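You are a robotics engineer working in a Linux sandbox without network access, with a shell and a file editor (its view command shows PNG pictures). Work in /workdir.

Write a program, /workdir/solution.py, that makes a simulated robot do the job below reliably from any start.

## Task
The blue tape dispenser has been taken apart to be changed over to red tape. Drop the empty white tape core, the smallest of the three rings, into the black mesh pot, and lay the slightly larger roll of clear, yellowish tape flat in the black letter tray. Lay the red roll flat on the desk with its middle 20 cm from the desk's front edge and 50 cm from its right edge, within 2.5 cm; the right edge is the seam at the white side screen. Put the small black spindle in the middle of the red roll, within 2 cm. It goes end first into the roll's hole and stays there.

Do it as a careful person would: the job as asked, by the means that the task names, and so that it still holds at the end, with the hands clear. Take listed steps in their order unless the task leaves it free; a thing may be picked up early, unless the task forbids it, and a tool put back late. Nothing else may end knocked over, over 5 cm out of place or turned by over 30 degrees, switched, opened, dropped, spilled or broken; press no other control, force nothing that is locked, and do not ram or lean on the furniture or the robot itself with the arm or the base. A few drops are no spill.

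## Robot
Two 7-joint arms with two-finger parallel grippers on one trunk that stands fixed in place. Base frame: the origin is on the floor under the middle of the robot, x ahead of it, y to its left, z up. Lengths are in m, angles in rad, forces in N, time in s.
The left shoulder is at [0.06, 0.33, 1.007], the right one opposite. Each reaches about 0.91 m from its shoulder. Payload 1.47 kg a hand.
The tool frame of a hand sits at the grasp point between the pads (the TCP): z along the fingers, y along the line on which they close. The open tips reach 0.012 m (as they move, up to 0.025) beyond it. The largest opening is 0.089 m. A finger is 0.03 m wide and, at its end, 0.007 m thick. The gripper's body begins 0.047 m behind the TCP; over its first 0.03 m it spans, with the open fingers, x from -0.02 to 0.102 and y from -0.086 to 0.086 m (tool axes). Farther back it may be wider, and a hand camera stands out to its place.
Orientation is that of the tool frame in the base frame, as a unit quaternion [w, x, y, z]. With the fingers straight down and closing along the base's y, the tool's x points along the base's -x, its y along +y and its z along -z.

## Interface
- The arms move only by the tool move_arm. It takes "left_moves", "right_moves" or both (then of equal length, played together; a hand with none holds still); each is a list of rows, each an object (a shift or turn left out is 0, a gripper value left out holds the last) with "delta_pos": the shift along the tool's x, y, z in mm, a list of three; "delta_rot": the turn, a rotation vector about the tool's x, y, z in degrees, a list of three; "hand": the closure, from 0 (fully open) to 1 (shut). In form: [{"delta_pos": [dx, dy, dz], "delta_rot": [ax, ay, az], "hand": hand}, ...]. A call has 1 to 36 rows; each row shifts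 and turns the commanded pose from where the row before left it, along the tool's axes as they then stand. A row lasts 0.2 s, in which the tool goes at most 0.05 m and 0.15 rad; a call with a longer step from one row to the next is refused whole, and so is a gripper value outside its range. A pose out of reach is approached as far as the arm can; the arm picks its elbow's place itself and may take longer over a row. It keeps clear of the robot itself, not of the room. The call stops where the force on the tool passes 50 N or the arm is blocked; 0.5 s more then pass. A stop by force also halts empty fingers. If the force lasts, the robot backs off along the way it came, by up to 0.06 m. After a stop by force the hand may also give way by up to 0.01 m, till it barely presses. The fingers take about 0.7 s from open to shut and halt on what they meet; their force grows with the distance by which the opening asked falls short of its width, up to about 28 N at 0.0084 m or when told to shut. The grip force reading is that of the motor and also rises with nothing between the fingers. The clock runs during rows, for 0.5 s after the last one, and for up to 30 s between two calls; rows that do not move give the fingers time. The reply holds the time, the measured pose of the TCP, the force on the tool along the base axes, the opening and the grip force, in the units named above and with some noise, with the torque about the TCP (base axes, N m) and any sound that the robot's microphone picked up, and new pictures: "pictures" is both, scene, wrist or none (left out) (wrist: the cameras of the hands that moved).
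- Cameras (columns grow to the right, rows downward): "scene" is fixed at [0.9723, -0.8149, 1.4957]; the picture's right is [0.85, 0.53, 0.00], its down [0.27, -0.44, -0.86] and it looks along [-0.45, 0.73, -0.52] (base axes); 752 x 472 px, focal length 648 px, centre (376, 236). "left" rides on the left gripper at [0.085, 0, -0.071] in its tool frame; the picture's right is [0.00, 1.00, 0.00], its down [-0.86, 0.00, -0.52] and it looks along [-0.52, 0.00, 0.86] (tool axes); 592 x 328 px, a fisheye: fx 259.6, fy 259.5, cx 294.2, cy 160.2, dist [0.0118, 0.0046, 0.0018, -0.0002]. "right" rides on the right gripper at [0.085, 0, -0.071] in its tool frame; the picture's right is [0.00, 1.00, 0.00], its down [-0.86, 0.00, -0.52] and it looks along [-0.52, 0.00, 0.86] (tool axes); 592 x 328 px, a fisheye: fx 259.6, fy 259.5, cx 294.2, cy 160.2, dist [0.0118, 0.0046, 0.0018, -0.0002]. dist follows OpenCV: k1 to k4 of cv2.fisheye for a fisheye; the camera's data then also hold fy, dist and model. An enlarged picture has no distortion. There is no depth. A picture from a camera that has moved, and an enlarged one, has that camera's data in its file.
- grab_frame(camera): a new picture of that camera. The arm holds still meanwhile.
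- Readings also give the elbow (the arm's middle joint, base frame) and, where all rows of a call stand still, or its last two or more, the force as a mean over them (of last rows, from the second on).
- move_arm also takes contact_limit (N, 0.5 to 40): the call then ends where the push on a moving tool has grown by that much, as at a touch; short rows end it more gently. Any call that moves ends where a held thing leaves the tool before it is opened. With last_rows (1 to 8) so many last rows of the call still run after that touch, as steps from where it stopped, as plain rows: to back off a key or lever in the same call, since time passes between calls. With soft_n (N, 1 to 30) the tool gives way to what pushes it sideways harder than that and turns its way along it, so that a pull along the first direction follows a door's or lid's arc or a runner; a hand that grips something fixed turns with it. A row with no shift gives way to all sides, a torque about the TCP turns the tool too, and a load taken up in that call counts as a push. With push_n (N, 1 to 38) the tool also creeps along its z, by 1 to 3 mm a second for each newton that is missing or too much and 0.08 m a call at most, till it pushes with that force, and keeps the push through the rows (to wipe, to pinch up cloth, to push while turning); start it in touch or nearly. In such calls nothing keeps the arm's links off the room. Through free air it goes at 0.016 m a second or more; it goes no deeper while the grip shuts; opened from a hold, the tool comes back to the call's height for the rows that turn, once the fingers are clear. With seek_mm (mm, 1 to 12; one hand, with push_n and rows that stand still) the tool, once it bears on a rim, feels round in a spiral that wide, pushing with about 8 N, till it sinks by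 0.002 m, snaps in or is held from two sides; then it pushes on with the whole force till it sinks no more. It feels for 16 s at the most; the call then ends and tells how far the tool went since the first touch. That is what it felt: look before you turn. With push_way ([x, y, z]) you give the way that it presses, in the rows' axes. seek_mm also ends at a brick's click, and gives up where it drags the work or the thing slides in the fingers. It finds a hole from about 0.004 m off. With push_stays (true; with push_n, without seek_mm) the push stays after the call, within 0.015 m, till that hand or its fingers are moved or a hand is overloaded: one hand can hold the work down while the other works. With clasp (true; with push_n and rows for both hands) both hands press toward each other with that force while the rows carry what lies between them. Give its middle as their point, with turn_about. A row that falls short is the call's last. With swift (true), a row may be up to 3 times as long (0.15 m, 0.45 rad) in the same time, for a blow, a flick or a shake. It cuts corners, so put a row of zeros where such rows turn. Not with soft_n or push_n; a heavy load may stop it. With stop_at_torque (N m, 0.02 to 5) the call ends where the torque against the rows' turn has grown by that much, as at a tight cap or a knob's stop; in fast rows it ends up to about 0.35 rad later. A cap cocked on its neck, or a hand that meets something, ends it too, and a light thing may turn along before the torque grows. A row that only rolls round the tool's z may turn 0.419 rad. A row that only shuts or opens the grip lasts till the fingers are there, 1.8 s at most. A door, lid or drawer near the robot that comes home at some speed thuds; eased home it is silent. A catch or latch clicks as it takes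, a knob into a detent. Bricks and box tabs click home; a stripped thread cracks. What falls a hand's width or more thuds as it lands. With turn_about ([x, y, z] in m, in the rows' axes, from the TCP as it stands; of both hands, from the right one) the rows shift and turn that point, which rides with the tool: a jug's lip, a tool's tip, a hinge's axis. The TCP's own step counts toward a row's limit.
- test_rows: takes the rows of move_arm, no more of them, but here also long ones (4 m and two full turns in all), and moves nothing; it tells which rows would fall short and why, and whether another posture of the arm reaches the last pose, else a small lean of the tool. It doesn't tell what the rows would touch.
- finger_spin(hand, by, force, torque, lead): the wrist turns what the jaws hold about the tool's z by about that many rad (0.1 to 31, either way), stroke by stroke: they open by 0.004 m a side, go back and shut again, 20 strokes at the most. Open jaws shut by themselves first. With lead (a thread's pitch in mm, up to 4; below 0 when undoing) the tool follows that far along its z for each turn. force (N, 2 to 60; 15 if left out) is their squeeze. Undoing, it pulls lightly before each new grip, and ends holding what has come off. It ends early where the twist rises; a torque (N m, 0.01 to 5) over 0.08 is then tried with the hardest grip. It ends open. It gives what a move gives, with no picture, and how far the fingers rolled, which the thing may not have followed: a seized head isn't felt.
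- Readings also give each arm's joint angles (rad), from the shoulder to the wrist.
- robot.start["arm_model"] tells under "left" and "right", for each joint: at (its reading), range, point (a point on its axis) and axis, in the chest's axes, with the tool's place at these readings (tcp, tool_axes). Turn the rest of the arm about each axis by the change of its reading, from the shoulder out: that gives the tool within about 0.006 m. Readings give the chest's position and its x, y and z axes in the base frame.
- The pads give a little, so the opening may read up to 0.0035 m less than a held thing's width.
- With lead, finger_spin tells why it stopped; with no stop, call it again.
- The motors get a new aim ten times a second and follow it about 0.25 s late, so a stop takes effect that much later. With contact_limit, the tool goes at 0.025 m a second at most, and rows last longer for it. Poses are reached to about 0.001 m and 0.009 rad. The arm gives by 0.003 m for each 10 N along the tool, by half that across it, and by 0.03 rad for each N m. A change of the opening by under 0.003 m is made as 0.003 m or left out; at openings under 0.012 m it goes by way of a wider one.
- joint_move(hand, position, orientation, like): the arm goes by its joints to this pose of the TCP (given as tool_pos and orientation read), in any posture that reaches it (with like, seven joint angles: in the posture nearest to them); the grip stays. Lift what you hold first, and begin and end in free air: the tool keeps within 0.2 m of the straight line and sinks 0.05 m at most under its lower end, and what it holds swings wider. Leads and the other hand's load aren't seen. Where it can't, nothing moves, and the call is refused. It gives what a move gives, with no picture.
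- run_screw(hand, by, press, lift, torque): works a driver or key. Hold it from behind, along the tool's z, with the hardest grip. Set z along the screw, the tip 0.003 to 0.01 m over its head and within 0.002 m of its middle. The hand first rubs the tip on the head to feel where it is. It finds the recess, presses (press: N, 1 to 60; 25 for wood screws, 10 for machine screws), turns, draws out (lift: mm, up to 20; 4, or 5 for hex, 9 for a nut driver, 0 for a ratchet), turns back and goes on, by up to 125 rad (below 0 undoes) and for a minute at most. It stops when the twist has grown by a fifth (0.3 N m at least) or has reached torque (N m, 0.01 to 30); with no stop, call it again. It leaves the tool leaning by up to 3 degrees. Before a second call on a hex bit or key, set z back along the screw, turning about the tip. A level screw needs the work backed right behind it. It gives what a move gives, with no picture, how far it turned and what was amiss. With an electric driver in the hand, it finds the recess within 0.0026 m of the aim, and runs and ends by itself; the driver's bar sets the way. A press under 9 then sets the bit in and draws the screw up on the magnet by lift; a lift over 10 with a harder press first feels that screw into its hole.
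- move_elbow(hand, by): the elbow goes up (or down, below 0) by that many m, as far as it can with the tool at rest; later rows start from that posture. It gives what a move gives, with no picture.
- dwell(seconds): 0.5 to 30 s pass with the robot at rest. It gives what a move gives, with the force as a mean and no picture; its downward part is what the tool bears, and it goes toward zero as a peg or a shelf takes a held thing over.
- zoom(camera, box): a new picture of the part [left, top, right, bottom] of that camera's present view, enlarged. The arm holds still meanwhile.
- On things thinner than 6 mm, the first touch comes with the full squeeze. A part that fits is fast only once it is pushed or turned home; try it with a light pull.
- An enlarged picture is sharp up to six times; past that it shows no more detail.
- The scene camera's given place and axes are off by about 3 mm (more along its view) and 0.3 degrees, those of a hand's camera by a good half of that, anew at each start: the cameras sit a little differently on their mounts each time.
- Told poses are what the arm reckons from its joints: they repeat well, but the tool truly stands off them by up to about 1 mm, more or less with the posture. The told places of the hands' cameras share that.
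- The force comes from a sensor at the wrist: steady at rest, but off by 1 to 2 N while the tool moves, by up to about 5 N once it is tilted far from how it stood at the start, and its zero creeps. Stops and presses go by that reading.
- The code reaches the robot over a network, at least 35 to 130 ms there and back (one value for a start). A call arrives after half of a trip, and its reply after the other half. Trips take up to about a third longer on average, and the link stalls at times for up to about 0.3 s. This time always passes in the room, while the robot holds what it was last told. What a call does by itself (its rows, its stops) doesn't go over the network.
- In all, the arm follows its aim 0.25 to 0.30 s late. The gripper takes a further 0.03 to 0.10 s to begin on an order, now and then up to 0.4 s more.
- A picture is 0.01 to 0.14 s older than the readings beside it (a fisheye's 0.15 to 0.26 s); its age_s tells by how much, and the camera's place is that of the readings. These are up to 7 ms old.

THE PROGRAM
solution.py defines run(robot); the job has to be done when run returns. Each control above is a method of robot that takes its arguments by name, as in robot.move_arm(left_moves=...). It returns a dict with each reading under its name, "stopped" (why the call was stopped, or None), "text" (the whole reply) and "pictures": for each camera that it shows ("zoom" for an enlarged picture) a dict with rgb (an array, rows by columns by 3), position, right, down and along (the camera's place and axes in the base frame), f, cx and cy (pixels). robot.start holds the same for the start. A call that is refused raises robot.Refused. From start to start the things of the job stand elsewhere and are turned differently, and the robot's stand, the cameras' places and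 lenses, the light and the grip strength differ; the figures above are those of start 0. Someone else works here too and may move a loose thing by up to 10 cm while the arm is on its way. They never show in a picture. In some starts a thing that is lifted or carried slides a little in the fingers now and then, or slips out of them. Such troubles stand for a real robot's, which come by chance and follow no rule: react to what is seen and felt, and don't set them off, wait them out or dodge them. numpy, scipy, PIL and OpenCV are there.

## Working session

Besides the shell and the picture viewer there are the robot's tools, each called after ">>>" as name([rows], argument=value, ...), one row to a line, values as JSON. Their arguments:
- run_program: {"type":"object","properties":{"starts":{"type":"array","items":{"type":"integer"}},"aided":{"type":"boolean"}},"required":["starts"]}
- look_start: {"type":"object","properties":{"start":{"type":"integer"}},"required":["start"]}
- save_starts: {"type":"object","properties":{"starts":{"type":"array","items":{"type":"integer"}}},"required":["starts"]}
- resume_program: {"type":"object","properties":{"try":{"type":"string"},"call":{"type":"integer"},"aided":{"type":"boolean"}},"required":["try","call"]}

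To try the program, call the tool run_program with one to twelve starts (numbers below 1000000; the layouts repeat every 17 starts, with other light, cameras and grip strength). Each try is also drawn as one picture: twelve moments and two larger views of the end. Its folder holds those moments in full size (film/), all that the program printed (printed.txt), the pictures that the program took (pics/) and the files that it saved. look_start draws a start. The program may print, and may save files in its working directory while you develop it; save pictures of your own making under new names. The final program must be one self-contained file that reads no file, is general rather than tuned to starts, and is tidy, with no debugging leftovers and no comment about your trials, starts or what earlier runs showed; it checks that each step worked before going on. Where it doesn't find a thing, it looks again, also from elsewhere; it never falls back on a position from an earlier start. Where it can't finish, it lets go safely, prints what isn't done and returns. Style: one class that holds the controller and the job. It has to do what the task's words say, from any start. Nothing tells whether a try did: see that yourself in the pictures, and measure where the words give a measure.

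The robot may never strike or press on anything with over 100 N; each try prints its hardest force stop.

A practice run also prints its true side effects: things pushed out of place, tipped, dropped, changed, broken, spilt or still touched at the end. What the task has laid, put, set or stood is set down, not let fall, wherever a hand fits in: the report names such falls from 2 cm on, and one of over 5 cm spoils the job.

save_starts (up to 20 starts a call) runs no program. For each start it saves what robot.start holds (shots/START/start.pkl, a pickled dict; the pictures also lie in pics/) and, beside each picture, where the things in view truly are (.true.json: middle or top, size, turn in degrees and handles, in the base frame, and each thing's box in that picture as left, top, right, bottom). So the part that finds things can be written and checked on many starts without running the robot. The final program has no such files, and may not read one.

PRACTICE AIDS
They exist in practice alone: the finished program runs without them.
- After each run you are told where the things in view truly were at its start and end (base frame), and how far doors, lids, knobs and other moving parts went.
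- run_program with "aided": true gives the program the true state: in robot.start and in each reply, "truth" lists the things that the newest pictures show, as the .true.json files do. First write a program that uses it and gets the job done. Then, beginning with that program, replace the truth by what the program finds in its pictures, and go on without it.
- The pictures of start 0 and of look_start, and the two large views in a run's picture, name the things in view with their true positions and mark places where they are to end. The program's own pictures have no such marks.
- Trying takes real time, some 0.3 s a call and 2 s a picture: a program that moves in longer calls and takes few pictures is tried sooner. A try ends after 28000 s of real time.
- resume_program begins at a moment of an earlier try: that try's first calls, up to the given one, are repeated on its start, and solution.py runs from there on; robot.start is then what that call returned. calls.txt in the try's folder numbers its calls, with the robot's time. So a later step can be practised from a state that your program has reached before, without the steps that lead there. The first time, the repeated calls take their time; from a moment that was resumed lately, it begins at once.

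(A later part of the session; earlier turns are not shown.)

```bash
cd /workdir; cat dev/p1_head.py; cat dev/p2_see.py
```

```text
"""Sorts the parts of a tape dispenser on a desk with a two-armed robot.

A pose is [x, y, z, heading, lean, roll] of the TCP. The heading is the way that the hand
camera's side faces, and a positive lean swings the fingers towards that side.
"""
import itertools

import cv2
import numpy as np
from scipy import ndimage, optimize
from scipy.spatial.transform import Rotation

UP = np.array([0.0, 0.0, 1.0])
SIDE = {"left": 1, "right": -1}

# The robot.
SHOULDER = {hand: np.array([0.06, 0.33 * side, 1.007]) for hand, side in SIDE.items()}
UPPER_ARM, FOREARM, WRIST_OFFSET, HAND_LENGTH = 0.298, 0.351, 0.076, 0.247
SHORTEST_STRETCH, LONGEST_STRETCH = 0.22, 0.635
LEAST_LEAN, MOST_LEAN, MOST_SPIN = -0.55, 0.95, 2.45
CAMERA = np.array([0.085, 0.0, -0.071])
FULL_GAP, PAD_HALF_WIDTH = 0.089, 0.016

# The furniture and the things.
DESK, DESK_WIDTH = 0.75, 1.08
SCREEN_START, SCREEN_HEIGHT, SCREEN_THICKNESS = 0.25, 0.185, 0.012
TRAY_HALF, TRAY_HEIGHT, FLOOR_THICKNESS = np.array([0.1275, 0.1725]), 0.065, 0.004
POT_RADIUS, POT_HEIGHT = 0.04, 0.098
RING_HEIGHT = 0.012
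RING_WALLS = ((0.0128, 0.0136), (0.0161, 0.01735))
SPINDLE_HALF, BARREL_HALF, PIN_RADIUS = 0.015, 0.0105, 0.0023
BARREL_RADIUS, BARREL_END_RADIUS, BARREL_BORE = 0.01185, 0.01145, 0.01006
WIDTH = {"core": 0.0345, "clear": 0.042, "red": 0.0465, "spindle": 0.0245}
RINGS = ("core", "clear", "red")
SPINDLE_TILTS = (0.0, 0.45, np.pi / 2)  # on its pin, on pin and rim, on its side

# The red roll's place, from the desk's front edge and from its right edge.
GOAL_FROM_FRONT, GOAL_FROM_RIGHT = 0.20, 0.50

STEPS = {"core": "drop the core into the pot", "clear": "lay the clear roll in the tray",
         "red": "lay the red roll in its place", "spindle": "put the spindle into the red roll"}
ROUNDS = 12

# Where the hand cameras look down from, and how that pattern shifts from one survey to the next.
STATIONS = {"left": ((0.48, 0.5), (0.76, 0.5), (0.76, 0.2), (0.48, 0.2)),
            "right": ((0.48, -0.4), (0.76, -0.4), (0.76, -0.1), (0.48, -0.1))}
STATION_SHIFTS = ((0.0, 0.0), (0.04, -0.07), (-0.05, 0.1), (0.08, 0.06), (-0.04, -0.12))
STATION_HEIGHT, TRAVEL_HEIGHT, HOVER = 0.38, DESK + 0.27, 0.14


class TapeChangeover:
    """The controller and the job. A step that fails raises RuntimeError and is tried again."""

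    def __init__(self, robot):
        self.robot = robot
        self.state = dict(robot.start)
        self.mounts = {hand: self.camera_mount(hand) for hand in SIDE}
        self.shifts = {hand: np.zeros(3) for hand in SIDE}
        self.carried = None
        self.dropped = set()
        self.failed_grips = []
        self.front = None
        self.seam = None
        self.tray = None
        self.pot = None
        self.places = {}
        self.spindle_axis = UP
        self.spokes = 0.0
        self.clutter = None

    # ---------------------------------------------------------------- geometry

    @staticmethod
    def wrap(angle):
        return (angle + np.pi) % (2 * np.pi) - np.pi

    @staticmethod
    def unit(vectors):
        return vectors / np.maximum(np.linalg.norm(vectors, axis=-1, keepdims=True), 1e-12)

    @staticmethod
    def level(angle):
        """Horizontal unit vectors."""
        return np.stack([np.cos(angle), np.sin(angle), np.zeros_like(angle)], -1)

    @staticmethod
    def apart(a, b):
        """Horizontal distance."""
        return float(np.hypot(a[0] - b[0], a[1] - b[1]))

    @staticmethod
    def grid(xs, ys, z):
        x, y = np.meshgrid(xs, ys, indexing="ij")
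        return np.stack([x, y, np.full_like(x, z)], -1)

    @staticmethod
    def axes(pose):
        """The tool's axes, as columns, at a pose."""
        return Rotation.from_euler("ZYX", [pose[3], -pose[4], np.pi + pose[5]]).as_matrix()

    @staticmethod
    def raised(pose, height):
        return pose + np.array([0, 0, height, 0, 0, 0])

    @staticmethod
    def bearing(hand, point):
        return np.arctan2(point[1] - SHOULDER[hand][1], point[0] - SHOULDER[hand][0])

    def frame(self, hand):
        """The measured place and axes of a tool."""
        w, x, y, z = self.state[hand + "_orientation"]
        return np.array(self.state[hand + "_tool_pos"]), Rotation.from_quat([x, y, z, w]).as_matrix()

    def pose(self, hand):
        """The measured pose, its heading unwound as the last joint stands."""
        place, axes = self.frame(hand)
        heading, pitch, roll = Rotation.from_matrix(axes).as_euler("ZYX")
        about = self.bearing(hand, place) + SIDE[hand] * self.state[hand + "_joint angles"][6]
        return np.array([*place, about + self.wrap(heading - about), -pitch, self.wrap(roll - np.pi)])

    def gap(self, hand):
        return self.state[hand + "_finger_gap"]

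    @staticmethod
    def fingertip(gap):
        """How far the tips reach beyond the TCP at an opening."""
        return np.sqrt(0.055 ** 2 - (gap / 2 - 0.009) ** 2) - 0.030

    def hand_parts(self, gap):
        """Points on the hand's parts in tool axes: those that its camera sees, and the others."""
        tip, half = self.fingertip(gap), gap / 2
        knee_y = np.interp(gap, [0, 0.025, 0.049, FULL_GAP], [0.055, 0.063, 0.074, 0.087])
        knee_z = np.interp(gap, [0, 0.025, 0.049, FULL_GAP], [-0.038, -0.042, -0.049, -0.066])
        finger = [(0.016, half, half + 0.007, tip - 0.039, tip),
                  (0.008, half, half + 0.014, tip - 0.040, tip - 0.008),
                  (0.014, half + 0.002, half + 0.018, -0.050, tip - 0.038),
                  (0.007, half + 0.015, (half + 0.018 + knee_y) / 2, -0.060, (tip + knee_z) / 2 - 0.012),
                  (0.007, 0.050, knee_y, knee_z - 0.020, knee_z + 0.012)]
        seen = [(-x, x, s * y0, s * y1, z0, z1) for s in (-1, 1) for x, y0, y1, z0, z1 in finger]
        seen.append((-0.024, 0.030, -0.052, 0.052, -0.090, -0.047))
        others = [(-0.040, 0.040, -0.052, 0.052, -0.150, -0.090), (-0.057, -0.030, -0.018, 0.018, -0.120, -0.080),
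                  (0.075, 0.110, -0.022, 0.022, -0.100, -0.066), (0.030, 0.080, -0.012, 0.012, -0.120, -0.090),
                  (-0.045, 0.045, -0.045, 0.045, -0.300, -0.150)]
        return [self.box_points(box, 0.008) for box in seen], [self.box_points(box, 0.016) for box in others]

    @staticmethod
    def box_points(box, spacing):
        """Points on a box's two x faces and its far z face."""
        ticks = [np.linspace(a, b, int(abs(b - a) / spacing) + 2) for a, b in zip(box[::2], box[1::2])]
        points = np.stack(np.meshgrid(*ticks, indexing="ij"), -1)
        keep = np.ones(points.shape[:3], bool)
        keep[1:-1, 1:-1, :-1] = False
        return points[keep]

    def from_front(self, points):
        """Distance behind the desk's front edge."""
        offset, angle = self.front
        return np.asarray(points)[..., :2] @ self.level(angle)[:2] - offset

    def desk_point(self, depth, across, z=DESK):
        """The point so far behind the front edge and so far to the left along it."""
        offset, angle = self.front
        depth, across = np.asarray(depth)[..., None], np.asarray(across)[..., None]
        return (offset + depth) * self.level(angle) + across * self.level(angle + np.pi / 2) + z * UP

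    @staticmethod
    def outside_box(points, box, half):
        """Signed horizontal distance from a rectangle that stands at (x, y, yaw)."""
        dx, dy = points[..., 0] - box[0], points[..., 1] - box[1]
        u = np.abs(dx * np.cos(box[2]) + dy * np.sin(box[2])) - half[0]
        v = np.abs(dy * np.cos(box[2]) - dx * np.sin(box[2])) - half[1]
        return np.hypot(np.maximum(u, 0), np.maximum(v, 0)) + np.minimum(np.maximum(u, v), 0)

    def goal(self):
        return self.desk_point(GOAL_FROM_FRONT, self.seam + GOAL_FROM_RIGHT, DESK + RING_HEIGHT / 2)

    def in_tray(self, point):
        return self.outside_box(np.asarray(point), self.tray, TRAY_HALF) < 0

    def in_pot(self, point):
        return self.apart(point, self.pot) < POT_RADIUS

    def ground(self, point):
        """Height of what a thing at this place lies on."""
        return DESK + FLOOR_THICKNESS * (self.in_tray(point) or self.in_pot(point))

    # ---------------------------------------------------------------- cameras

    def call(self, control, **arguments):
        reply = getattr(self.robot, control)(**arguments)
        self.state.update(reply)
        return reply

    def camera_mount(self, hand):
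        """A hand camera's data in its tool's axes."""
        place, axes = self.frame(hand)
        mount = dict(self.robot.start["pictures"][hand])
        mount["position"] = axes.T @ (mount["position"] - place)
        mount.update({name: axes.T @ mount[name] for name in ("right", "down", "along")})
        return mount

    @staticmethod
    def project(camera, points):
        offset = np.asarray(points) - camera["position"]
        x, y, z = offset @ camera["right"], offset @ camera["down"], offset @ camera["along"]
        if camera.get("model") == "fisheye":
            radius = np.maximum(np.hypot(x, y), 1e-9)
            angle = np.arctan2(radius, z)
            scale = angle * np.polyval([*camera["dist"][::-1], 1.0], angle ** 2) / radius
        else:
            scale = 1 / np.maximum(z, 1e-3)
        return np.stack([camera["cx"] + camera["f"] * x * scale,
                         camera["cy"] + camera.get("fy", camera["f"]) * y * scale], -1)

    def sample(self, view, layer, points):
        """A picture layer's values where these points appear; NaN where they are not seen."""
        pixels = np.clip(self.project(view, points), -10, 2000).astype(np.float32)
        shape = pixels.shape[:-1]
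        values = cv2.remap(view[layer], pixels.reshape(-1, shape[-1], 2), None, cv2.INTER_LINEAR,
                           borderMode=cv2.BORDER_CONSTANT, borderValue=(np.nan,) * 3)
        return values.reshape(shape + view[layer].shape[2:])

    def develop(self, picture, hand):
        """Adds log brightness and log colour, both relative to the desk, with the hand blanked out."""
        place, axes = self.frame(hand)
        view = dict(picture, position=picture["position"] + axes @ self.shifts[hand], hand=(place, axes, self.gap(hand)))
        rgb = cv2.GaussianBlur(picture["rgb"].astype(np.float32) + 5, (0, 0), 0.6)
        hidden = np.zeros(rgb.shape[:2], np.uint8)
        for part in self.hand_parts(self.gap(hand))[0]:
            outline = cv2.convexHull(np.clip(self.project(view, place + part @ axes.T), -9000, 9000).astype(np.int32))
            cv2.fillConvexPoly(hidden, outline, 1)
            cv2.polylines(hidden, [outline], True, 1, int(view["f"] * 0.04))
        if view.get("model") == "fisheye":
            rows, columns = np.indices(hidden.shape)
            hidden[np.hypot(columns - view["cx"], rows - view["cy"]) > 1.08 * view["f"]] = 1
        view["bare"] = np.log(rgb.mean(2))
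        view["colour"] = np.where(hidden[..., None], np.nan, np.log(rgb))
        desk = self.sample(view, "colour", self.grid(np.arange(0.36, 1.0, 0.006), np.arange(-0.6, 0.7, 0.006), DESK))
        desk = desk[np.isfinite(desk[..., 0])]
        if len(desk) < 20:
            desk = np.log(rgb[::8, ::8]).reshape(-1, 3)
        brightness = desk.mean(1)
        white = np.median(desk[np.abs(brightness - np.percentile(brightness, 80, method="nearest")) < 0.1], 0)
        view["colour"] -= white
        view["grey"] = np.where(hidden, np.nan, view["bare"] - white.mean())
        return view

    def frame_view(self, hand):
        """The hand camera's whole picture."""
        return self.develop(self.call("grab_frame", camera=hand)["pictures"][hand], hand)

    def zoom_view(self, hand, point, span):
        """An enlarged picture, about span wide, round a point."""
        place, axes = self.frame(hand)
        camera = dict(self.mounts[hand], position=place + axes @ self.mounts[hand]["position"])
        camera.update({name: axes @ camera[name] for name in ("right", "down", "along")})
        height, width = camera["rgb"].shape[:2]
        half = max(camera["f"] * np.arctan2(span / 2, np.linalg.norm(point - camera["position"])), width / 12)
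        u, v = np.clip(self.project(camera, point), 20, [width - 20, height - 20])
        tall = min(half / 2, v, height - v)
        box = [max(u - half, 0), v - tall, min(u + half, width), v + tall]
        return self.develop(self.call("zoom", camera=hand, box=[int(b) for b in box])["pictures"]["zoom"], hand)

    # ---------------------------------------------------------------- fitting outlines

    def circle(self, centre, radius, axis=UP, count=72):
        """Points on a circle, its tangents there, and the ways outward."""
        first = self.unit(np.cross(axis, [0.6, 0.8, 0.0]) + 1e-9 * UP)
        second = np.cross(axis, first)
        angles = np.linspace(0, 2 * np.pi, count, endpoint=False)[:, None]
        outward = np.cos(angles) * first + np.sin(angles) * second
        return centre + radius * outward, np.cos(angles) * second - np.sin(angles) * first, outward

    def segment(self, start, end, outward, count):
        """Points on a straight edge, in the same form as a circle's."""
        points = np.linspace(start, end, count + 2)[1:-1]
        return points, np.tile(self.unit(end - start), (count, 1)), np.tile(outward, (count, 1))

    def finger_edges(self, view, shift):
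        """The outline of the fingers' ends, as seen by a camera that is shifted on its mount."""
        place, axes, gap = view["hand"]
        inner, outer, tip = gap / 2, gap / 2 + 0.0078, self.fingertip(gap) - 0.0007
        lines = np.array([((0.0145, inner + 0.0025, tip), (0.0145, outer - 0.001, tip), (1, 0, 1)),
                          ((0.012, inner, tip - 0.0005), (-0.012, inner, tip - 0.0005), (0, -1, 0)),
                          ((-0.014, inner, tip - 0.004), (-0.014, inner, tip - 0.030), (0, -1, 0)),
                          ((0.0145, outer, tip - 0.002), (0.0145, outer, tip - 0.016), (0, 1, 0))])
        origin = place - axes @ shift
        return [self.segment(origin + start, origin + end, outward, 10)
                for start, end, outward in np.vstack([lines, lines * [1, -1, 1]]) @ axes.T]

    def ring_edges(self, view, top, axis=UP):
        """The two white walls on a ring's upper face. An edge's third part points to its bright side."""
        edges = []
        for inner, outer in RING_WALLS:
            points, tangents, outward = self.circle(top, outer, axis)
            edges += [self.circle(top, inner, axis), (points, tangents, -outward)]
        return edges

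    def spindle_edges(self, view, centre, axis):
        """The spindle's outline, and the bore and the pin of the end that faces the camera."""
        sight = self.unit(view["position"] - centre)
        axis = axis if axis @ sight >= 0 else -axis
        across, aslant = self.unit(np.cross(axis, sight) + 1e-9), np.linalg.norm(np.cross(axis, sight))
        edges = []
        for end in (1, -1):
            points, tangents, outward = self.circle(centre + end * BARREL_HALF * axis, BARREL_END_RADIUS, axis)
< truncated lines 307-386 >
...thod
    def peaks(scores, points, least, size):
        """The points of a map's local maxima, best first."""
        found = np.argwhere((scores > least) & (scores == ndimage.maximum_filter(scores, size)))
        return [points[tuple(index)] for index in sorted(found, key=lambda index: -scores[tuple(index)])]

    def plan_grid(self, centre, half, spacing, z):
        ticks = np.arange(-half, half, spacing)
        return self.grid(centre[0] + ticks, centre[1] + ticks, z)

    def darkness(self, views, points):
        """From 0 (as light as the desk) to 1, weighted towards the lightest view; NaN where none sees it."""
        stack = np.array([np.clip((-self.sample(view, "grey", points) - 0.2) / 0.3, 0, 1) for view in views])
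        mean = np.nansum(stack, 0) / np.maximum(np.isfinite(stack).sum(0), 1)
        return 0.7 * mean + 0.3 * np.fmin.reduce(stack)

    def find_front(self, views):
        """The desk's front edge: the long line where the dark floor gives way to the light top."""
        xs, ys = np.arange(0.2, 0.62, 0.002), np.arange(-0.6, 0.7, 0.01)
        rise = np.zeros((len(xs), len(ys)))
        for view in views:
            grey = self.sample(view, "grey", self.grid(xs, ys, DESK))
            rise[2:-2] += np.nan_to_num(np.clip(grey[4:] - grey[:-4], -0.1, 0.3) * (grey[4:] > -0.35))
        lines = []
        for angle in np.radians(np.arange(-12, 12.1, 0.25)):
            rows = (xs[:, None] - np.tan(angle) * ys - xs[0]) / 0.002
            total = ndimage.map_coordinates(rise, [rows, np.broadcast_to(np.arange(len(ys)), rows.shape)], order=1)
            total = ndimage.gaussian_filter1d(total.mean(1), 1)
            lines.append((total.max(), xs[total.argmax()] * np.cos(angle), angle))
        strength, offset, angle = max(lines)
        return (offset, angle) if strength > 0.08 else None

    def find_tray(self, views, centre, half):
        """The tray's (x, y, yaw) within half of a centre, and its match."""
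        spacing = 0.006
        points = self.plan_grid(centre, half + 0.25, spacing, DESK + FLOOR_THICKNESS)
        dark = np.nan_to_num(self.darkness(views, points) - 0.4) * (self.from_front(points) > 0)
        local = self.plan_grid((0, 0), 0.25, spacing, 0)
        guesses = []
        for yaw in np.radians(np.arange(0, 180, 5)):
            distance = self.outside_box(local, (0, 0, yaw), TRAY_HALF)
            kernel = (distance < 0) * np.where(distance > -0.03, 1.0, 0.3) - ((distance > 0) & (distance < 0.03))
            scores = cv2.filter2D(dark.astype(np.float32), -1, kernel.astype(np.float32), borderType=cv2.BORDER_CONSTANT)
            scores[np.abs(points[..., :2] - centre[:2]).max(-1) > half] = -np.inf
            guesses.append((scores.max(), *points.reshape(-1, 3)[scores.argmax(), :2], yaw))
        best = int(np.argmax([guess[0] for guess in guesses]))
        return max((self.fit(views, self.tray_edges, guesses[i][1:], (1, 1, 6), (0.024, 0.012, 0.006, 0.003), 0.4)
                    for i in (best, best - len(guesses) // 2)), key=lambda fit: fit[1])

    def find_pot(self, views, centre, half):
        """The pot's (x, y) within half of a centre, and its match."""
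        spacing = 0.003
        points = self.plan_grid(centre, half + 0.06, spacing, DESK + FLOOR_THICKNESS)
        dark = np.nan_to_num(self.darkness(views, points)).astype(np.float32) * (self.from_front(points) > 0)
        scores = (cv2.filter2D(dark, -1, self.band(-1, 0.035, spacing))
                  - cv2.filter2D(dark, -1, self.band(0.044, 0.056, spacing)))
        scores[self.outside_box(points, self.tray, TRAY_HALF) < 0.02] = 0
        fits = [(None, 0.0)]
        for guess in self.peaks(scores, points, 0.2, 15)[:3]:
            showing = [view for view in views if np.isfinite(self.sample(view, "grey", guess[None]))[0]]
            showing.sort(key=lambda view: self.apart(view["position"], guess))
            if showing:
                fits.append(self.fit(showing[:3], self.pot_edges, guess[:2], (1, 1), (0.004, 0.002), 0.4))
        return max(fits, key=lambda fit: fit[1])

    def hidden_by_tray(self, view, points):
        heights = np.linspace(0, TRAY_HEIGHT, 5) / (view["position"][2] - DESK)
        return np.any([self.outside_box(points + share * (view["position"] - points), self.tray, TRAY_HALF) < 0.005
                       for share in heights], 0)

    def find_seam(self, views):
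        """Where the desk's right edge crosses the front edge: by the dark seam, else by the screen on it."""
        across = np.arange(-0.8, -0.15, 0.001)
        seam, screen = np.zeros(len(across)), np.zeros(len(across))
        for view in views:
            points = self.desk_point(*np.meshgrid(np.arange(0.005, SCREEN_START, 0.005), across, indexing="ij"))
            grey = np.where(self.hidden_by_tray(view, points), np.nan, self.sample(view, "grey", points))
            sides = np.minimum(np.roll(grey, 3, 1), np.roll(grey, -3, 1))
            seam += np.nansum(np.clip((sides - grey - 0.08) / 0.15, 0, 1) * (sides > -0.5), 0)
            depths = np.arange(SCREEN_START + 0.05, SCREEN_START + 0.25, 0.005)
            grey = self.sample(view, "grey", self.desk_point(*np.meshgrid(depths, across, indexing="ij"),
                                                             DESK + SCREEN_HEIGHT))
            sides = np.maximum(np.roll(grey, 10, 1), np.roll(grey, -10, 1))
            screen += np.nansum(np.clip((grey - sides) / 0.15, 0, 1) * (grey > 0), 0)
        seam, screen = ndimage.gaussian_filter1d(seam, 1), ndimage.gaussian_filter1d(screen, 4)
        if screen.max() > 12:
            seam[np.abs(across - across[screen.argmax()]) > 0.025] = 0
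            return across[(seam if seam.max() > 4 else screen).argmax()]
        return across[seam.argmax()] if seam.max() > 10 else None

    def ring_name(self, view, top):
        """Tells the rings apart by the tape round their cores; None if too little of it is seen."""
        away = self.unit((top - view["position"]) * [1, 1, 0])

        def colour(radii, far_side):
            rounds = [self.circle(top, radius) for radius in radii]
            values = self.sample(view, "colour", np.concatenate(
                [points[outward @ away > far_side] for points, _, outward in rounds]))
            values = values[np.isfinite(values[:, 0])]
            return np.median(values, 0) if len(values) > 20 else np.full(3, np.nan)

        around, tape = colour((0.027, 0.029), -0.2), colour((0.0186, 0.0193, 0.020), -0.2)
        rim = colour((0.0219, 0.0225), -2)
        glaring = rim[0] - max(around[0], 0) > 0.2 and rim[0] - rim[1] > 0.02
        if rim[0] - rim[1] > 0.2 or glaring:
            return "red"
        yellow = (tape[1] - tape[2]) - (around[1] - around[2])
        return None if np.isnan(yellow) else "clear" if yellow > 0.035 else "core"

    def find_rings(self, view, centre, half):
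        """(match, name, middle) of the rings that lie flat within half of a centre, best first."""
        z = self.ground(centre) + RING_HEIGHT
        spacing = np.clip(np.linalg.norm(view["position"] - [*centre[:2], z]) / view["f"], 0.0003, 0.0006)
        points = self.plan_grid(centre, half + 0.02, spacing, z)
        colour = np.nan_to_num(self.sample(view, "colour", points))
        grey, groove = colour.mean(2), self.band(0.0143, 0.0157, spacing)
        inner, outer = (cv2.filter2D(grey, -1, self.band(*wall, spacing) - groove) for wall in RING_WALLS)
        red = cv2.filter2D(colour[..., 0] - colour[..., 1], -1, self.band(0.018, 0.023, spacing) - groove) > 0.3
        scores = np.where(red, outer, np.minimum(inner, outer))
        rings = []
        for guess in self.peaks(scores, points, 0.04, int(0.03 / spacing))[:6]:
            top, score = self.fit([view], self.ring_edges, guess, (1, 1, 3), (0.0004,), 0.12)
            if score > 0.3 and abs(top[2] - z) < 0.03:
                sight = top - view["position"]
                top = top + sight * (self.ground(top) + RING_HEIGHT - top[2]) / sight[2]
                rings.append((score, self.ring_name(view, top), top - RING_HEIGHT / 2 * UP))
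        return sorted(rings, key=lambda ring: -ring[0])

    def find_spindles(self, view, centre, half, tilts):
        """(match, middle, axis) of what may be the spindle within half of a centre, at one of these tilts."""
        spacing = 0.0015
        points = self.plan_grid(centre, half + 0.03, spacing, DESK + SPINDLE_HALF)
        grey = self.sample(view, "grey", points)
        dark = np.clip((-grey - 0.4) / 0.5, 0, 1)
        scores = (cv2.filter2D(np.nan_to_num(dark), -1, self.band(-1, 0.010, spacing))
                  - cv2.filter2D(np.nan_to_num(dark, nan=0.7), -1, self.band(0.018, 0.026, spacing)))
        scores[(self.from_front(points) < -0.005) | (self.outside_box(points, self.tray, TRAY_HALF) < 0.005)
               | (np.linalg.norm(points[..., :2] - self.pot, axis=-1) < POT_RADIUS + 0.005)] = 0
        pixel = np.linalg.norm(view["position"] - [*centre[:2], DESK]) / view["f"]
        steps = [step for step in (0.0024, 0.0012, 0.0006, 0.0003) if step > 0.7 * pixel]
        found = []
        for guess in self.peaks(scores, points, 0.45, 15)[:3]:
            tint = self.sample(view, "colour", self.circle(guess, 0.008)[0])
            if np.median(np.abs(np.nan_to_num(tint[:, 2] - tint[:, 0]))) > 0.35:
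                continue
            for tilt in tilts:
                def outline(view, values):
                    return self.spindle_edges(view, *self.resting(values, tilt, values[2]))

                def first_match(towards):
                    return self.match([view], outline, [*guess[:2], towards], 0.0024, 0.6)

                turns = sorted(np.radians(np.arange(0, 360, 30)), key=first_match)[-2:] if tilt else [0.0]
                for towards in turns:
                    values, score = self.fit([view], outline, [*guess[:2], towards], (1, 1, 120), steps, 0.6)
                    found.append((score, *self.resting(values, tilt, values[2])))
        return sorted(found, key=lambda spindle: -spindle[0])

    def spoke_angle(self, view, centre):
        """The heading of one of the upright spindle's six spokes; its ribs are in line with them."""
        angles = np.linspace(0, 2 * np.pi, 120, endpoint=False)
        points = centre + BARREL_HALF * UP + np.linspace(0.0055, 0.009, 5)[:, None, None] * self.level(angles)
        return np.angle(np.nansum(self.sample(view, "grey", points) * np.exp(6j * angles))) / 6

    def find_spindle_end(self, view, guesses):
        """Match, middle and axis of the spindle by its upper end alone, from guesses of middle and axis."""
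        sight = self.unit(guesses[0][0] - view["position"])
        sideways = self.unit(np.cross(sight, UP))
        ways = np.array([np.cross(sideways, sight), sideways, sight])

        def stance(values):
            return values[:3] @ ways, self.unit(np.array([*values[3:], 1.0]))

        def outline(view, values):
            top, axis = stance(values)
            points, tangents, outward = self.circle(top, BARREL_END_RADIUS, axis)
            far = outward @ self.unit(sight - (sight @ axis) * axis) > 0.3
            return [self.circle(top, BARREL_BORE, axis, 144), (points[far], tangents[far], outward[far])]

        guesses = [np.array([*ways @ (middle + BARREL_HALF * axis), *axis[:2] / axis[2]]) for middle, axis in guesses]
        likely = sorted(guesses, key=lambda guess: -self.match([view], outline, guess, 0.0006, 0.6, "bare"))
        scales = (1, 1, 6, 100, 100)
        values, score = max((self.fit([view], outline, guess, scales, (0.0006, 0.0003), 0.6, "bare")
                             for guess in guesses[:1] + likely[:5]), key=lambda fit: fit[1])
        top, axis = stance(self.fit([dict(view, linear=np.exp(view["bare"]))], lambda *both: outline(*both)[:1],
                                    values, scales, (0.0002, 0.0001, 0.0001), 40, "linear")[0])
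        return score, top - BARREL_HALF * axis, axis

    def find_held_spindle(self, view, inside):
        """Match, middle and axis of the spindle between the fingers, which may have slid from its place there."""
        place, axes, _ = view["hand"]
        slides = itertools.product(np.arange(-0.008, 0.0081, 0.001), np.arange(-0.0016, 0.0017, 0.0008),
                                   np.arange(-0.003, 0.0121, 0.003), (-0.3, 0, 0.3))
        return self.find_spindle_end(view, [(place + axes @ (inside + slide), self.unit(UP + tilt * axes[:, 0]))
                                            for *slide, tilt in [(0, 0, 0, 0), *slides]])

    def find_spindle_in_roll(self, view, roll):
        """Match, middle and axis of the spindle if it stands in the roll's hole or sticks out of it askew."""
        foot = roll - RING_HEIGHT / 2 * UP
        guesses = [(foot + (SPINDLE_HALF + height) * UP, UP) for height in np.arange(0, 0.0081, 0.001)]
        for tilt, towards in itertools.product(np.arange(0.15, 0.8, 0.1), np.radians(np.arange(0, 360, 10))):
            axis = np.cos(tilt) * UP + np.sin(tilt) * self.level(towards)
            guesses += [(foot + (0.012 + height) * UP + 0.009 * axis, axis) for height in (-0.002, 0.001)]
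        score, middle, axis = self.find_spindle_end(view, guesses)
        top = middle + BARREL_HALF * axis
        sight = (top - view["position"]) / self.apart(top, view["position"])
        over_roll = top + sight * ((roll - top)[:2] @ sight[:2])
        if axis[2] > 0.985 and self.apart(over_roll, roll) < 0.002:
            return score, over_roll - BARREL_HALF * UP, UP
        return score * (np.linalg.norm(middle - roll - 0.012 * UP) < 0.018), middle, axis

    def find_clutter(self, views):
        """A map of the distance from whatever else stands on the desk: what differs from it in every view."""
        ticks = np.arange(0.3, 1.1, 0.01), np.arange(-0.7, 0.8, 0.01), np.arange(DESK + 0.005, DESK + 0.25, 0.01)
        points = np.stack(np.meshgrid(*ticks, indexing="ij"), -1)
        seen, solid = np.zeros(points.shape[:3], int), np.ones(points.shape[:3], bool)
        for view in views:
            colour = np.nan_to_num(view["colour"])
            odd = ((colour.mean(2) < -0.5) | (np.ptp(colour, axis=2) > 0.25)).astype(np.uint8)
            odd = cv2.dilate(cv2.morphologyEx(odd, cv2.MORPH_CLOSE, np.ones((7, 7))), np.ones((3, 3)))
            odd = self.sample(dict(view, odd=odd + 0 * view["grey"]), "odd", points)
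            seen += np.isfinite(odd)
            solid &= ~(odd < 0.5)
        solid = np.logical_and.accumulate(solid & (seen > 1), 2)
        solid &= (self.from_front(points) > 0.005) & (self.outside_box(points, self.tray, TRAY_HALF) > 0.03)
        for place, radius in [(self.pot, 0.07)] + [(place, 0.035) for place in self.places.values()]:
            solid &= np.linalg.norm(points[..., :2] - place[:2], axis=-1) > radius
        solid[-1, -1, 0] = True
        return points[0, 0, 0], ndimage.distance_transform_edt(~solid, 0.01) - 0.005
```

```bash
cd /workdir; cat dev/p3_act.py | head -420
```

```text
    # ---------------------------------------------------------------- planning

    def wrist(self, hand, pose):
        """From the shoulder to the joint at the forearm's end."""
        fingers = self.axes(pose)[:, 2]
        reach = pose[:3] - HAND_LENGTH * fingers - SHOULDER[hand]
        return reach - WRIST_OFFSET * self.unit(reach - (reach @ fingers) * fingers)

    def stretch(self, hand, pose):
        return np.linalg.norm(self.wrist(hand, pose))

    def within_reach(self, hand, pose):
        """The pose, drawn in towards the shoulder if the arm is too short for it."""
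        pose = np.array(pose, float)
        for _ in range(30):
            if self.stretch(hand, pose) > LONGEST_STRETCH:
                pose[:3] -= 0.01 * self.level(self.bearing(hand, pose))
        return pose

    def posture(self, hand, pose):
        """Roughly the joint angles that reach a pose with the elbow up."""
        reach = self.wrist(hand, pose)
        length, bearing = np.linalg.norm(reach), np.arctan2(reach[1], reach[0])
        at_elbow = np.arccos(np.clip((UPPER_ARM ** 2 + FOREARM ** 2 - length ** 2) / (2 * UPPER_ARM * FOREARM), -1, 1))
        at_shoulder = np.arccos(np.clip((UPPER_ARM ** 2 + length ** 2 - FOREARM ** 2) / (2 * UPPER_ARM * length), -1, 1))
        shoulder, elbow = np.arccos(reach[2] / length) - at_shoulder - 0.177, np.pi + 0.40 - at_elbow
        spin = self.wrap(pose[3] - bearing)
        return [-SIDE[hand] * bearing, shoulder, 0.0, elbow, 0.0,
                np.pi - elbow - shoulder - pose[4] * np.cos(spin), SIDE[hand] * spin]

    def clearance(self, points, ignored=()):
        """Each point's distance from the nearest obstacle."""
        def from_round(place, radius):
            return np.linalg.norm(points[..., :2] - place[:2], axis=-1) - radius

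        across = points[..., :2] @ self.level(self.front[1] + np.pi / 2)[:2] - self.seam
        screens = np.maximum(np.minimum(np.abs(across), np.abs(across - DESK_WIDTH)) - SCREEN_THICKNESS,
                             SCREEN_START - 0.01 - self.from_front(points))
        prisms = [(screens, DESK + SCREEN_HEIGHT),
                  (np.abs(self.outside_box(points, self.tray, TRAY_HALF) + 0.002) - 0.005, DESK + TRAY_HEIGHT)]
        if "pot" not in ignored:
            prisms.append((from_round(self.pot, POT_RADIUS + 0.002), DESK + POT_HEIGHT))
        prisms += [(from_round(place, WIDTH[name] / 2 + 0.002), 2 * place[2] - DESK)
                   for name, place in self.places.items() if name not in ignored]
        corner, distances = self.clutter
        nearest = ndimage.map_coordinates(distances, np.moveaxis((points - corner) / 0.01, -1, 0), order=1, mode="nearest")
        for beside, top in prisms:
            above = points[..., 2] - top
            nearest = np.minimum(nearest, np.hypot(np.maximum(beside, 0), np.maximum(above, 0))
                                 + np.minimum(np.maximum(beside, above), 0))
        return nearest

    def hand_cloud(self, *gaps):
        return np.concatenate([part for gap in gaps for parts in self.hand_parts(gap) for part in parts])

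    def in_hand(self, name, lean, depth):
        """Where a thing's middle lies in tool axes when the pads' lowest corner is so far below it."""
        side = -1 if lean >= 0 else 1
        inset = min(PAD_HALF_WIDTH * np.cos(lean), max(0.006, 0.0035 / max(np.tan(abs(lean)), 1e-3)))
        corner = np.array([side * PAD_HALF_WIDTH, 0, self.fingertip(WIDTH[name])])
        return corner + self.axes([0, 0, 0, 0, lean, 0]).T @ [-side * inset, 0, depth]

    def pose_holding(self, middle, inside, heading, lean, roll=0.0):
        """The pose that brings the point inside, given in tool axes, to middle."""
        pose = np.array([*middle, heading, lean, roll])
        pose[:3] -= self.axes(pose) @ inside
        return pose

    def best_pose(self, hand, name, middles, inside, lean, ignored, headings=None, taking=False):
        """(merit, pose) of the roomiest and easiest way to hold a thing at one of these places, or None."""
        cloud = self.hand_cloud(WIDTH[name], WIDTH[name] + 0.018)
        cloud = np.vstack([cloud, np.linspace(CAMERA, inside, 10)[:-1]])
        options = []
        for rank, middle in enumerate(middles):
            bearing = self.bearing(hand, middle)
            spins = np.radians(np.arange(-140, 141, 10)) if headings is None else self.wrap(headings - bearing)
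            for spin in spins[np.abs(spins) <= MOST_SPIN]:
                pose = self.pose_holding(middle, inside, bearing + spin, lean)
                stretches = [self.stretch(hand, self.raised(pose, height)) for height in (0, HOVER)]
                if min(stretches) < SHORTEST_STRETCH or max(stretches) > LONGEST_STRETCH:
                    continue
                room = self.clearance(pose[:3] + cloud @ self.axes(pose).T, ignored).min()
                merit = 100 * min(room, 0.015) + 5 * min(room, 0.04) - 0.1 * abs(spin) - max(stretches) - 0.05 * rank
                if taking:
                    merit -= 0.2 * (name == "clear") * np.sin(pose[3]) ** 2
                    merit -= 0.5 * (name == "spindle") * np.sin(3 * (pose[3] - self.spokes)) ** 2
                    merit -= sum(other == hand and np.all(np.abs(failed - pose) < [0.03, 0.03, 0.03, 0.3, 0.2, 1])
                                 for other, failed in self.failed_grips)
                if room > 0.001:
                    options.append((merit, pose))
            if options and max(merit for merit, _ in options) > 0.7:
                break
        return max(options, key=lambda option: option[0], default=None)

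    def spindle_tilt(self):
        return np.arccos(np.clip(self.spindle_axis[2], -1, 1))

    def spindle_in_roll(self):
        return ("spindle" in self.places and "red" in self.places and self.spindle_tilt() < 0.1
                and self.apart(self.places["spindle"], self.places["red"]) < 0.004)

    def ignored(self, name):
        """What is no obstacle to the hand that takes this thing."""
        pair = ("red", "spindle")
        together = all(one in self.places for one in pair) and self.apart(*map(self.places.get, pair)) < 0.02
        return pair if name in pair and together else (name,)

    def free_places(self, name):
        """Roomy places on the desk where a thing can wait, the best first."""
        depths, across = np.meshgrid(np.arange(0.1, 0.33, 0.03), self.seam + np.arange(0.3, 0.8, 0.03))
        points = self.desk_point(depths.ravel(), across.ravel(), DESK + (SPINDLE_HALF if name == "spindle" else 0.006))
        room = np.minimum(self.clearance(points, (name,)), np.linalg.norm(points - self.goal(), axis=1) - 0.03)
        merit = np.minimum(room, 0.08) - 0.1 * np.linalg.norm(points - self.places[name], axis=1)
        return [points[index] for index in np.argsort(-merit)[:4] if not self.in_tray(points[index])]

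    def targets(self, name):
        """Where a thing's middle is to be when it is let go, the best place first, and what it goes into."""
        if name == "core":
            return [np.array([*self.pot, DESK + POT_HEIGHT + RING_HEIGHT / 2])], ("pot",)
        if name == "spindle":
            return [self.places["red"] + (SPINDLE_HALF - RING_HEIGHT / 2) * UP], ("red",)
        if name == "red":
            around = [0.01 * self.level(angle) for angle in np.arange(4) * np.pi / 2]
            return [self.goal() + shift for shift in [0 * UP] + around], ()
        middle = np.array([*self.tray[:2], DESK + FLOOR_THICKNESS + RING_HEIGHT / 2])
        around = [(0.05, 0.09)[turn % 2] * self.level(self.tray[2] + turn * np.pi / 2) for turn in range(4)]
        return [middle + shift for shift in [0 * UP] + around], ()

    def best_put(self, hand, name, inside, lean, aside):
        """(merit, pose) for letting a thing go at its target or, if aside, at a free place; else None."""
        middles, into = (self.free_places(name), ()) if aside else self.targets(name)
        middles = [middle for middle in middles
                   if self.clearance(middle[None], self.ignored(name) + into)[0] > WIDTH[name] / 2 or into]
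        return self.best_pose(hand, name, middles, inside, lean, self.ignored(name) + into)

    def plan(self, name, aside):
        """The hand, the thing's place in it, and the poses for taking it and letting it go; or None.

        A leaning spindle is turned upright on the way, and a lying one is turned till it can lean.
        """
        tilt = self.spindle_tilt() if name == "spindle" else 0.0
        towards = np.arctan2(self.spindle_axis[1], self.spindle_axis[0])
        turn = min(tilt, 1.05)
        ways = [(None, 0.0)] if tilt < 0.1 else [(np.array([towards]), turn), (np.array([towards + np.pi]), -turn)]
        plans = []
        for hand, (headings, turn), lean in itertools.product(SIDE, ways, np.radians(np.arange(-24, 55, 8))):
            if not LEAST_LEAN <= lean - turn <= MOST_LEAN or (lean < 0 and headings is None):
                continue
            if tilt > 0.9:
                inside = self.in_hand(name, lean - turn, BARREL_RADIUS - 0.002)
            else:
                inside = self.in_hand(name, lean, 0.0015 if name == "spindle" else RING_HEIGHT / 2 - 0.0015)
            take = self.best_pose(hand, name, [self.places[name]], inside, lean - turn, self.ignored(name),
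                                  headings, taking=True)
            put = take and self.best_put(hand, name, inside, lean, aside)
            if put:
                plans.append((take[0] + put[0] - 0.75 * (abs(lean) + abs(lean - turn)), hand, inside, take[1], put[1]))
        return max(plans, key=lambda plan: plan[0])[1:] if plans else None

    # ---------------------------------------------------------------- moving

    def move(self, hand, *poses, step=0.03, **options):
        """Moves a tool through poses on straight lines; gives the reason if it was stopped."""
        place, axes = self.frame(hand)
        start, rows = self.pose(hand), []
        for end in map(np.array, poses):
            bearing = self.bearing(hand, end)
            end[3] = bearing + self.wrap(end[3] - bearing)
            count = int(max(np.linalg.norm((end - start)[:3]) / step, np.linalg.norm((end - start)[3:]) / 0.1)) + 1
            for pose in np.linspace(start, end, count + 1)[1:]:
                turn = Rotation.from_matrix(axes.T @ self.axes(pose)).as_rotvec(degrees=True)
                rows.append({"delta_pos": (axes.T @ (pose[:3] - place) * 1000).tolist(), "delta_rot": turn.tolist()})
                place, axes = pose[:3], self.axes(pose)
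            start = end
        rows += [{"delta_pos": [0, 0, 0]}] * 2
        for first in range(0, len(rows), 36):
            stopped = self.call("move_arm", **{hand + "_moves": rows[first:first + 36]}, **options)["stopped"]
            if stopped:
                return stopped
        return None

    def off_pose(self, hand, pose):
        """How far a tool is from a pose, a tenth of a radian counting as a centimetre."""
        place, axes = self.frame(hand)
        return max(np.linalg.norm(place - pose[:3]), 0.1 * Rotation.from_matrix(axes.T @ self.axes(pose)).magnitude())

    def go(self, hand, *poses, close=0.002, **options):
        """Moves through free air and makes sure of the arrival."""
        stopped = self.move(hand, *poses, **options)
        if not stopped and self.off_pose(hand, poses[-1]) > close:
            stopped = self.move(hand, poses[-1], **options)
        if stopped or self.off_pose(hand, poses[-1]) > close + 0.004:
            raise RuntimeError(f"the {hand} hand did not get there: {stopped or 'out of reach'}")

    def jaws(self, hand, gap):
        self.call("move_arm", **{hand + "_moves": [{"hand": float(np.clip(1 - gap / FULL_GAP, 0, 1))}]})

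    def travel(self, hand, pose):
        """Takes an empty hand to a pose by way of a safe height, and there sets the arm's posture anew."""
        start = self.pose(hand)
        if start[2] < TRAVEL_HEIGHT - 0.01:
            low = self.raised(start, max(DESK + HOVER - start[2], 0))
            self.move(hand, low, self.within_reach(hand, self.raised(start, TRAVEL_HEIGHT - start[2])))
        if self.gap(hand) < FULL_GAP - 0.003:
            self.jaws(hand, FULL_GAP)
        high = self.within_reach(hand, self.raised(pose, max(TRAVEL_HEIGHT - pose[2], 0)))
        if self.off_pose(hand, high) > 0.005:
            x, y, z, w = Rotation.from_matrix(self.axes(high)).as_quat().tolist()
            try:
                self.call("joint_move", hand=hand, position=high[:3].tolist(), orientation=[w, x, y, z],
                          like=[float(angle) for angle in self.posture(hand, high)])
            except self.robot.Refused:
                self.go(hand, high, close=0.01)
        if self.off_pose(hand, pose) > 0.005:
            self.go(hand, pose, close=0.005, step=0.02)

    def park(self, hand):
        self.travel(hand, np.array([0.36, 0.52 * SIDE[hand], DESK + 0.33, 0.0, 0.3, 0.0]))

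    def use(self, hand):
        """Gets the other hand out of this one's way."""
        self.park("left" if hand == "right" else "right")

    def look_down(self, hand, x, y):
        """Brings a hand's camera high over a point."""
        self.use(hand)
        self.travel(hand, self.within_reach(hand, self.pose_holding([x, y, DESK + STATION_HEIGHT], CAMERA, 0.0, 0.38)))

    def check_grip(self, hand, name):
        if abs(self.gap(hand) - WIDTH[name]) > 0.006:
            raise RuntimeError(f"the {name} is not in the hand")

    def carry(self, hand, name, inside, end, into=()):
        """Takes the held thing to a pose, no higher than the things on the way call for."""
        start = self.pose(hand)
        end = np.array(end)
        end[3] = self.bearing(hand, end) + self.wrap(end[3] - self.bearing(hand, end))
        cloud, under = self.hand_cloud(WIDTH[name]), self.circle(-SPINDLE_HALF * UP, WIDTH[name] / 2, count=12)[0]
        path = np.linspace(start, end, int(self.apart(start, end) / 0.02 + abs(end[3] - start[3]) / 0.2) + 2)
        points = np.concatenate([np.vstack([cloud @ self.axes(pose).T, self.axes(pose) @ inside + under])
                                 + [*pose[:2], 0] for pose in path])
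        height = max(start[2], end[2])
        while height < TRAVEL_HEIGHT and self.clearance(points + height * UP, self.ignored(name) + into).min() < 0.02:
            height += 0.015
        self.go(hand, self.raised(start, height - start[2]), self.raised(end, height - end[2]), step=0.02)
        if height > end[2] + 0.001:
            self.go(hand, end, step=0.005, contact_limit=6)
        self.check_grip(hand, name)

    def touch_down(self, hand, pose):
        """Lowers a tool to a pose, and a little further, till it meets something; gives its height over the pose."""
        if not self.move(hand, self.raised(pose, 0.009), step=0.005, contact_limit=3):
            if not self.move(hand, self.raised(pose, -0.008), step=0.001, contact_limit=3):
                raise RuntimeError("nothing was felt under the hand")
        return self.pose(hand)[2] - pose[2]

    def release(self, hand, name):
        """Opens the hand and lifts it off the thing."""
        self.jaws(hand, WIDTH[name] + 0.014)
        self.carried = None
        pose = self.pose(hand)
        self.move(hand, self.raised(pose, 0.03), step=0.005)
        self.move(hand, self.raised(pose, max(DESK + HOVER - pose[2], 0.05)), step=0.02)

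    # ---------------------------------------------------------------- looking

    def inspect(self, point, ahead):
        """A close picture of a point, from above and so far beyond it."""
        hand = min(SIDE, key=lambda hand: self.apart(SHOULDER[hand], point))
        self.look_down(hand, point[0] + ahead, point[1])
        return self.zoom_view(hand, np.array([*point[:2], DESK + 0.01]), 0.15)

    def note_spindle(self, view, centre, half):
        """Takes note of the spindle if it is in this part of a close picture, in the red roll or not."""
        found = []
        if "red" in self.places and self.apart(self.places["red"], centre) < 0.02:
            self.note_ring(view, "red", self.places["red"], 0.02)
            score, middle, axis = self.find_spindle_in_roll(view, self.places["red"])
            found = [(score, middle, axis)] if score > 0.55 else []
        found = found or self.find_spindles(view, centre, half, SPINDLE_TILTS)
        if not found or found[0][0] < 0.45:
            return False
        _, self.places["spindle"], self.spindle_axis = found[0]
        self.spokes = self.spoke_angle(view, self.places["spindle"])
        return True

    def note_ring(self, view, name, centre, half):
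        """Takes note of a ring if it is in this part of a picture."""
        for _, found, middle in self.find_rings(view, centre, half):
            if found == name:
                self.places[name] = middle
                return True
        return False

    def look_at(self, hand, name, half):
        """Looks for a thing within half of where it was last seen; gives how far off that it is."""
        before = self.places[name]
        view = self.zoom_view(hand, before, 2 * half + 0.06)
        if not (self.note_spindle(view, before, half) if name == "spindle" else self.note_ring(view, name, before, half)):
            raise RuntimeError(f"the {name} is no longer where it was")
        return self.apart(before, self.places[name])

    def survey(self, shift):
        """Looks over the whole desk and finds everything anew."""
        frames, tiles = [], []
        for hand, stations in STATIONS.items():
            for x, y in np.array(stations) + shift:
                self.look_down(hand, x, y)
                frames.append(self.frame_view(hand))
                tiles.append(self.zoom_view(hand, np.array([*frames[-1]["position"][:2], DESK]), 0.42))
            self.calibrate(hand, frames[-len(stations):], tiles[-len(stations):])
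        self.survey_furniture(frames, tiles)
        self.places = {}
        rings = [ring for tile in tiles for ring in self.find_rings(tile, tile["position"], 0.22)]
        for _, name, middle in sorted(rings, key=lambda ring: -ring[0]):
            if name and all(self.apart(middle, place) > 0.025 for place in self.places.values()):
                self.places.setdefault(name, middle)
        if "core" not in self.places:
            self.note_ring(self.inspect(self.pot, 0.0), "core", self.pot, 0.025)
        self.survey_spindle(tiles)
        self.clutter = self.find_clutter(frames)

    def survey_furniture(self, frames, tiles):
        self.front = self.front or self.find_front(tiles)
        if self.front is None:
            raise RuntimeError("the desk's front edge is not to be seen")
        middle = self.desk_point(0.25, 0.05)
        tray, score = self.find_tray(frames, middle, 0.55)
        if score < 0.35:
            raise RuntimeError("the tray is not to be seen")
        self.tray = tray
        pot, score = self.find_pot(frames, middle, 0.6)
        if score < 0.22:
            raise RuntimeError("the pot is not to be seen")
        self.pot = pot
        self.seam = self.seam or self.find_seam(frames + tiles)
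        if self.seam is None:
            raise RuntimeError("the desk's right edge is not to be seen")

    def survey_spindle(self, tiles):
        """Takes a close look at the small dark things and at the red roll, the likeliest first."""
        spots = [spot[:2] for tile in tiles for spot in self.find_spindles(tile, tile["position"], 0.22, SPINDLE_TILTS[::2])]
        if "red" in self.places:
            spots.append((0.45, self.places["red"]))
        seen = []
        for _, middle in sorted(spots, key=lambda spot: -spot[0]):
            if len(seen) < 5 and all(self.apart(middle, other) > 0.02 for other in seen):
                seen.append(middle)
                if self.note_spindle(self.inspect(middle, 0.13), middle, 0.03):
                    return

    # ---------------------------------------------------------------- the job

    def is_done(self, name):
        if name not in self.places or name in self.dropped and name != "core":
            return False
        place = self.places[name]
        if name == "core":
            return self.in_pot(place)
        if name == "clear":
            return self.in_tray(place)
        if name == "red":
            return self.apart(place, self.goal()) < 0.016 and not self.in_tray(place)
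        return self.spindle_in_roll() and place[2] < DESK + SPINDLE_HALF + 0.0025

    def take(self, name, aside):
        """Picks a thing up, or with the spindle in the roll only grips it; gives the plan that it follows."""
        for _ in range(4):
            plan = self.plan(name, aside)
            if plan is None:
                raise RuntimeError(f"there is no way to move the {name}")
            hand, inside, pose, put = plan
            self.use(hand)
            self.failed_grips.append((hand, pose))
            self.travel(hand, self.raised(pose, HOVER))
            if self.look_at(hand, name, 0.13) < 0.008:
                self.jaws(hand, WIDTH[name] + 0.018)
                near = self.raised(self.pose_holding(self.places[name], inside, *pose[3:]), 0.035)
                self.go(hand, near, step=0.005, contact_limit=5)
                if self.look_at(hand, name, 0.02) < 0.008:
                    break
            self.failed_grips.pop()
        else:
            raise RuntimeError(f"the {name} does not stay in one place")
        pose = self.pose_holding(self.places[name], inside, *pose[3:])
        self.go(hand, self.raised(pose, 0.025), pose, close=0.0007, step=0.004, contact_limit=4)
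        self.jaws(hand, 0.0)
        self.carried = hand, name, inside, pose
        self.check_grip(hand, name)
        self.failed_grips.pop()
        self.dropped.add(name)
        return hand, inside, put

    def lay(self, hand, name, pose):
        """Sets the held thing down and lets it go."""
        if self.touch_down(hand, pose) > 0.0105:
            raise RuntimeError(f"something is in the way under the {name}")
        self.check_grip(hand, name)
        self.release(hand, name)
        self.dropped.discard(name)

    def drop_core(self):
        hand, inside, put = self.take("core", False)
        for _ in range(3):
            self.carry(hand, "core", inside, self.raised(put, 0.05))
            view, before = self.frame_view(hand), self.pot
            pot, score = self.fit([view], self.pot_edges, before, (1, 1), (0.004, 0.002, 0.001), 0.4)
            if score < 0.25:
                raise RuntimeError("the pot is no longer where it was")
            self.pot = pot
            put[:2] += pot - before
            if self.apart(before, pot) < 0.01:
                break
        self.go(hand, put, step=0.005, contact_limit=3)
        self.release(hand, "core")
        del self.places["core"]
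        if not self.note_ring(self.inspect(self.pot, 0.0), "core", self.pot, 0.025):
            raise RuntimeError("the core is not to be seen in the pot")
```

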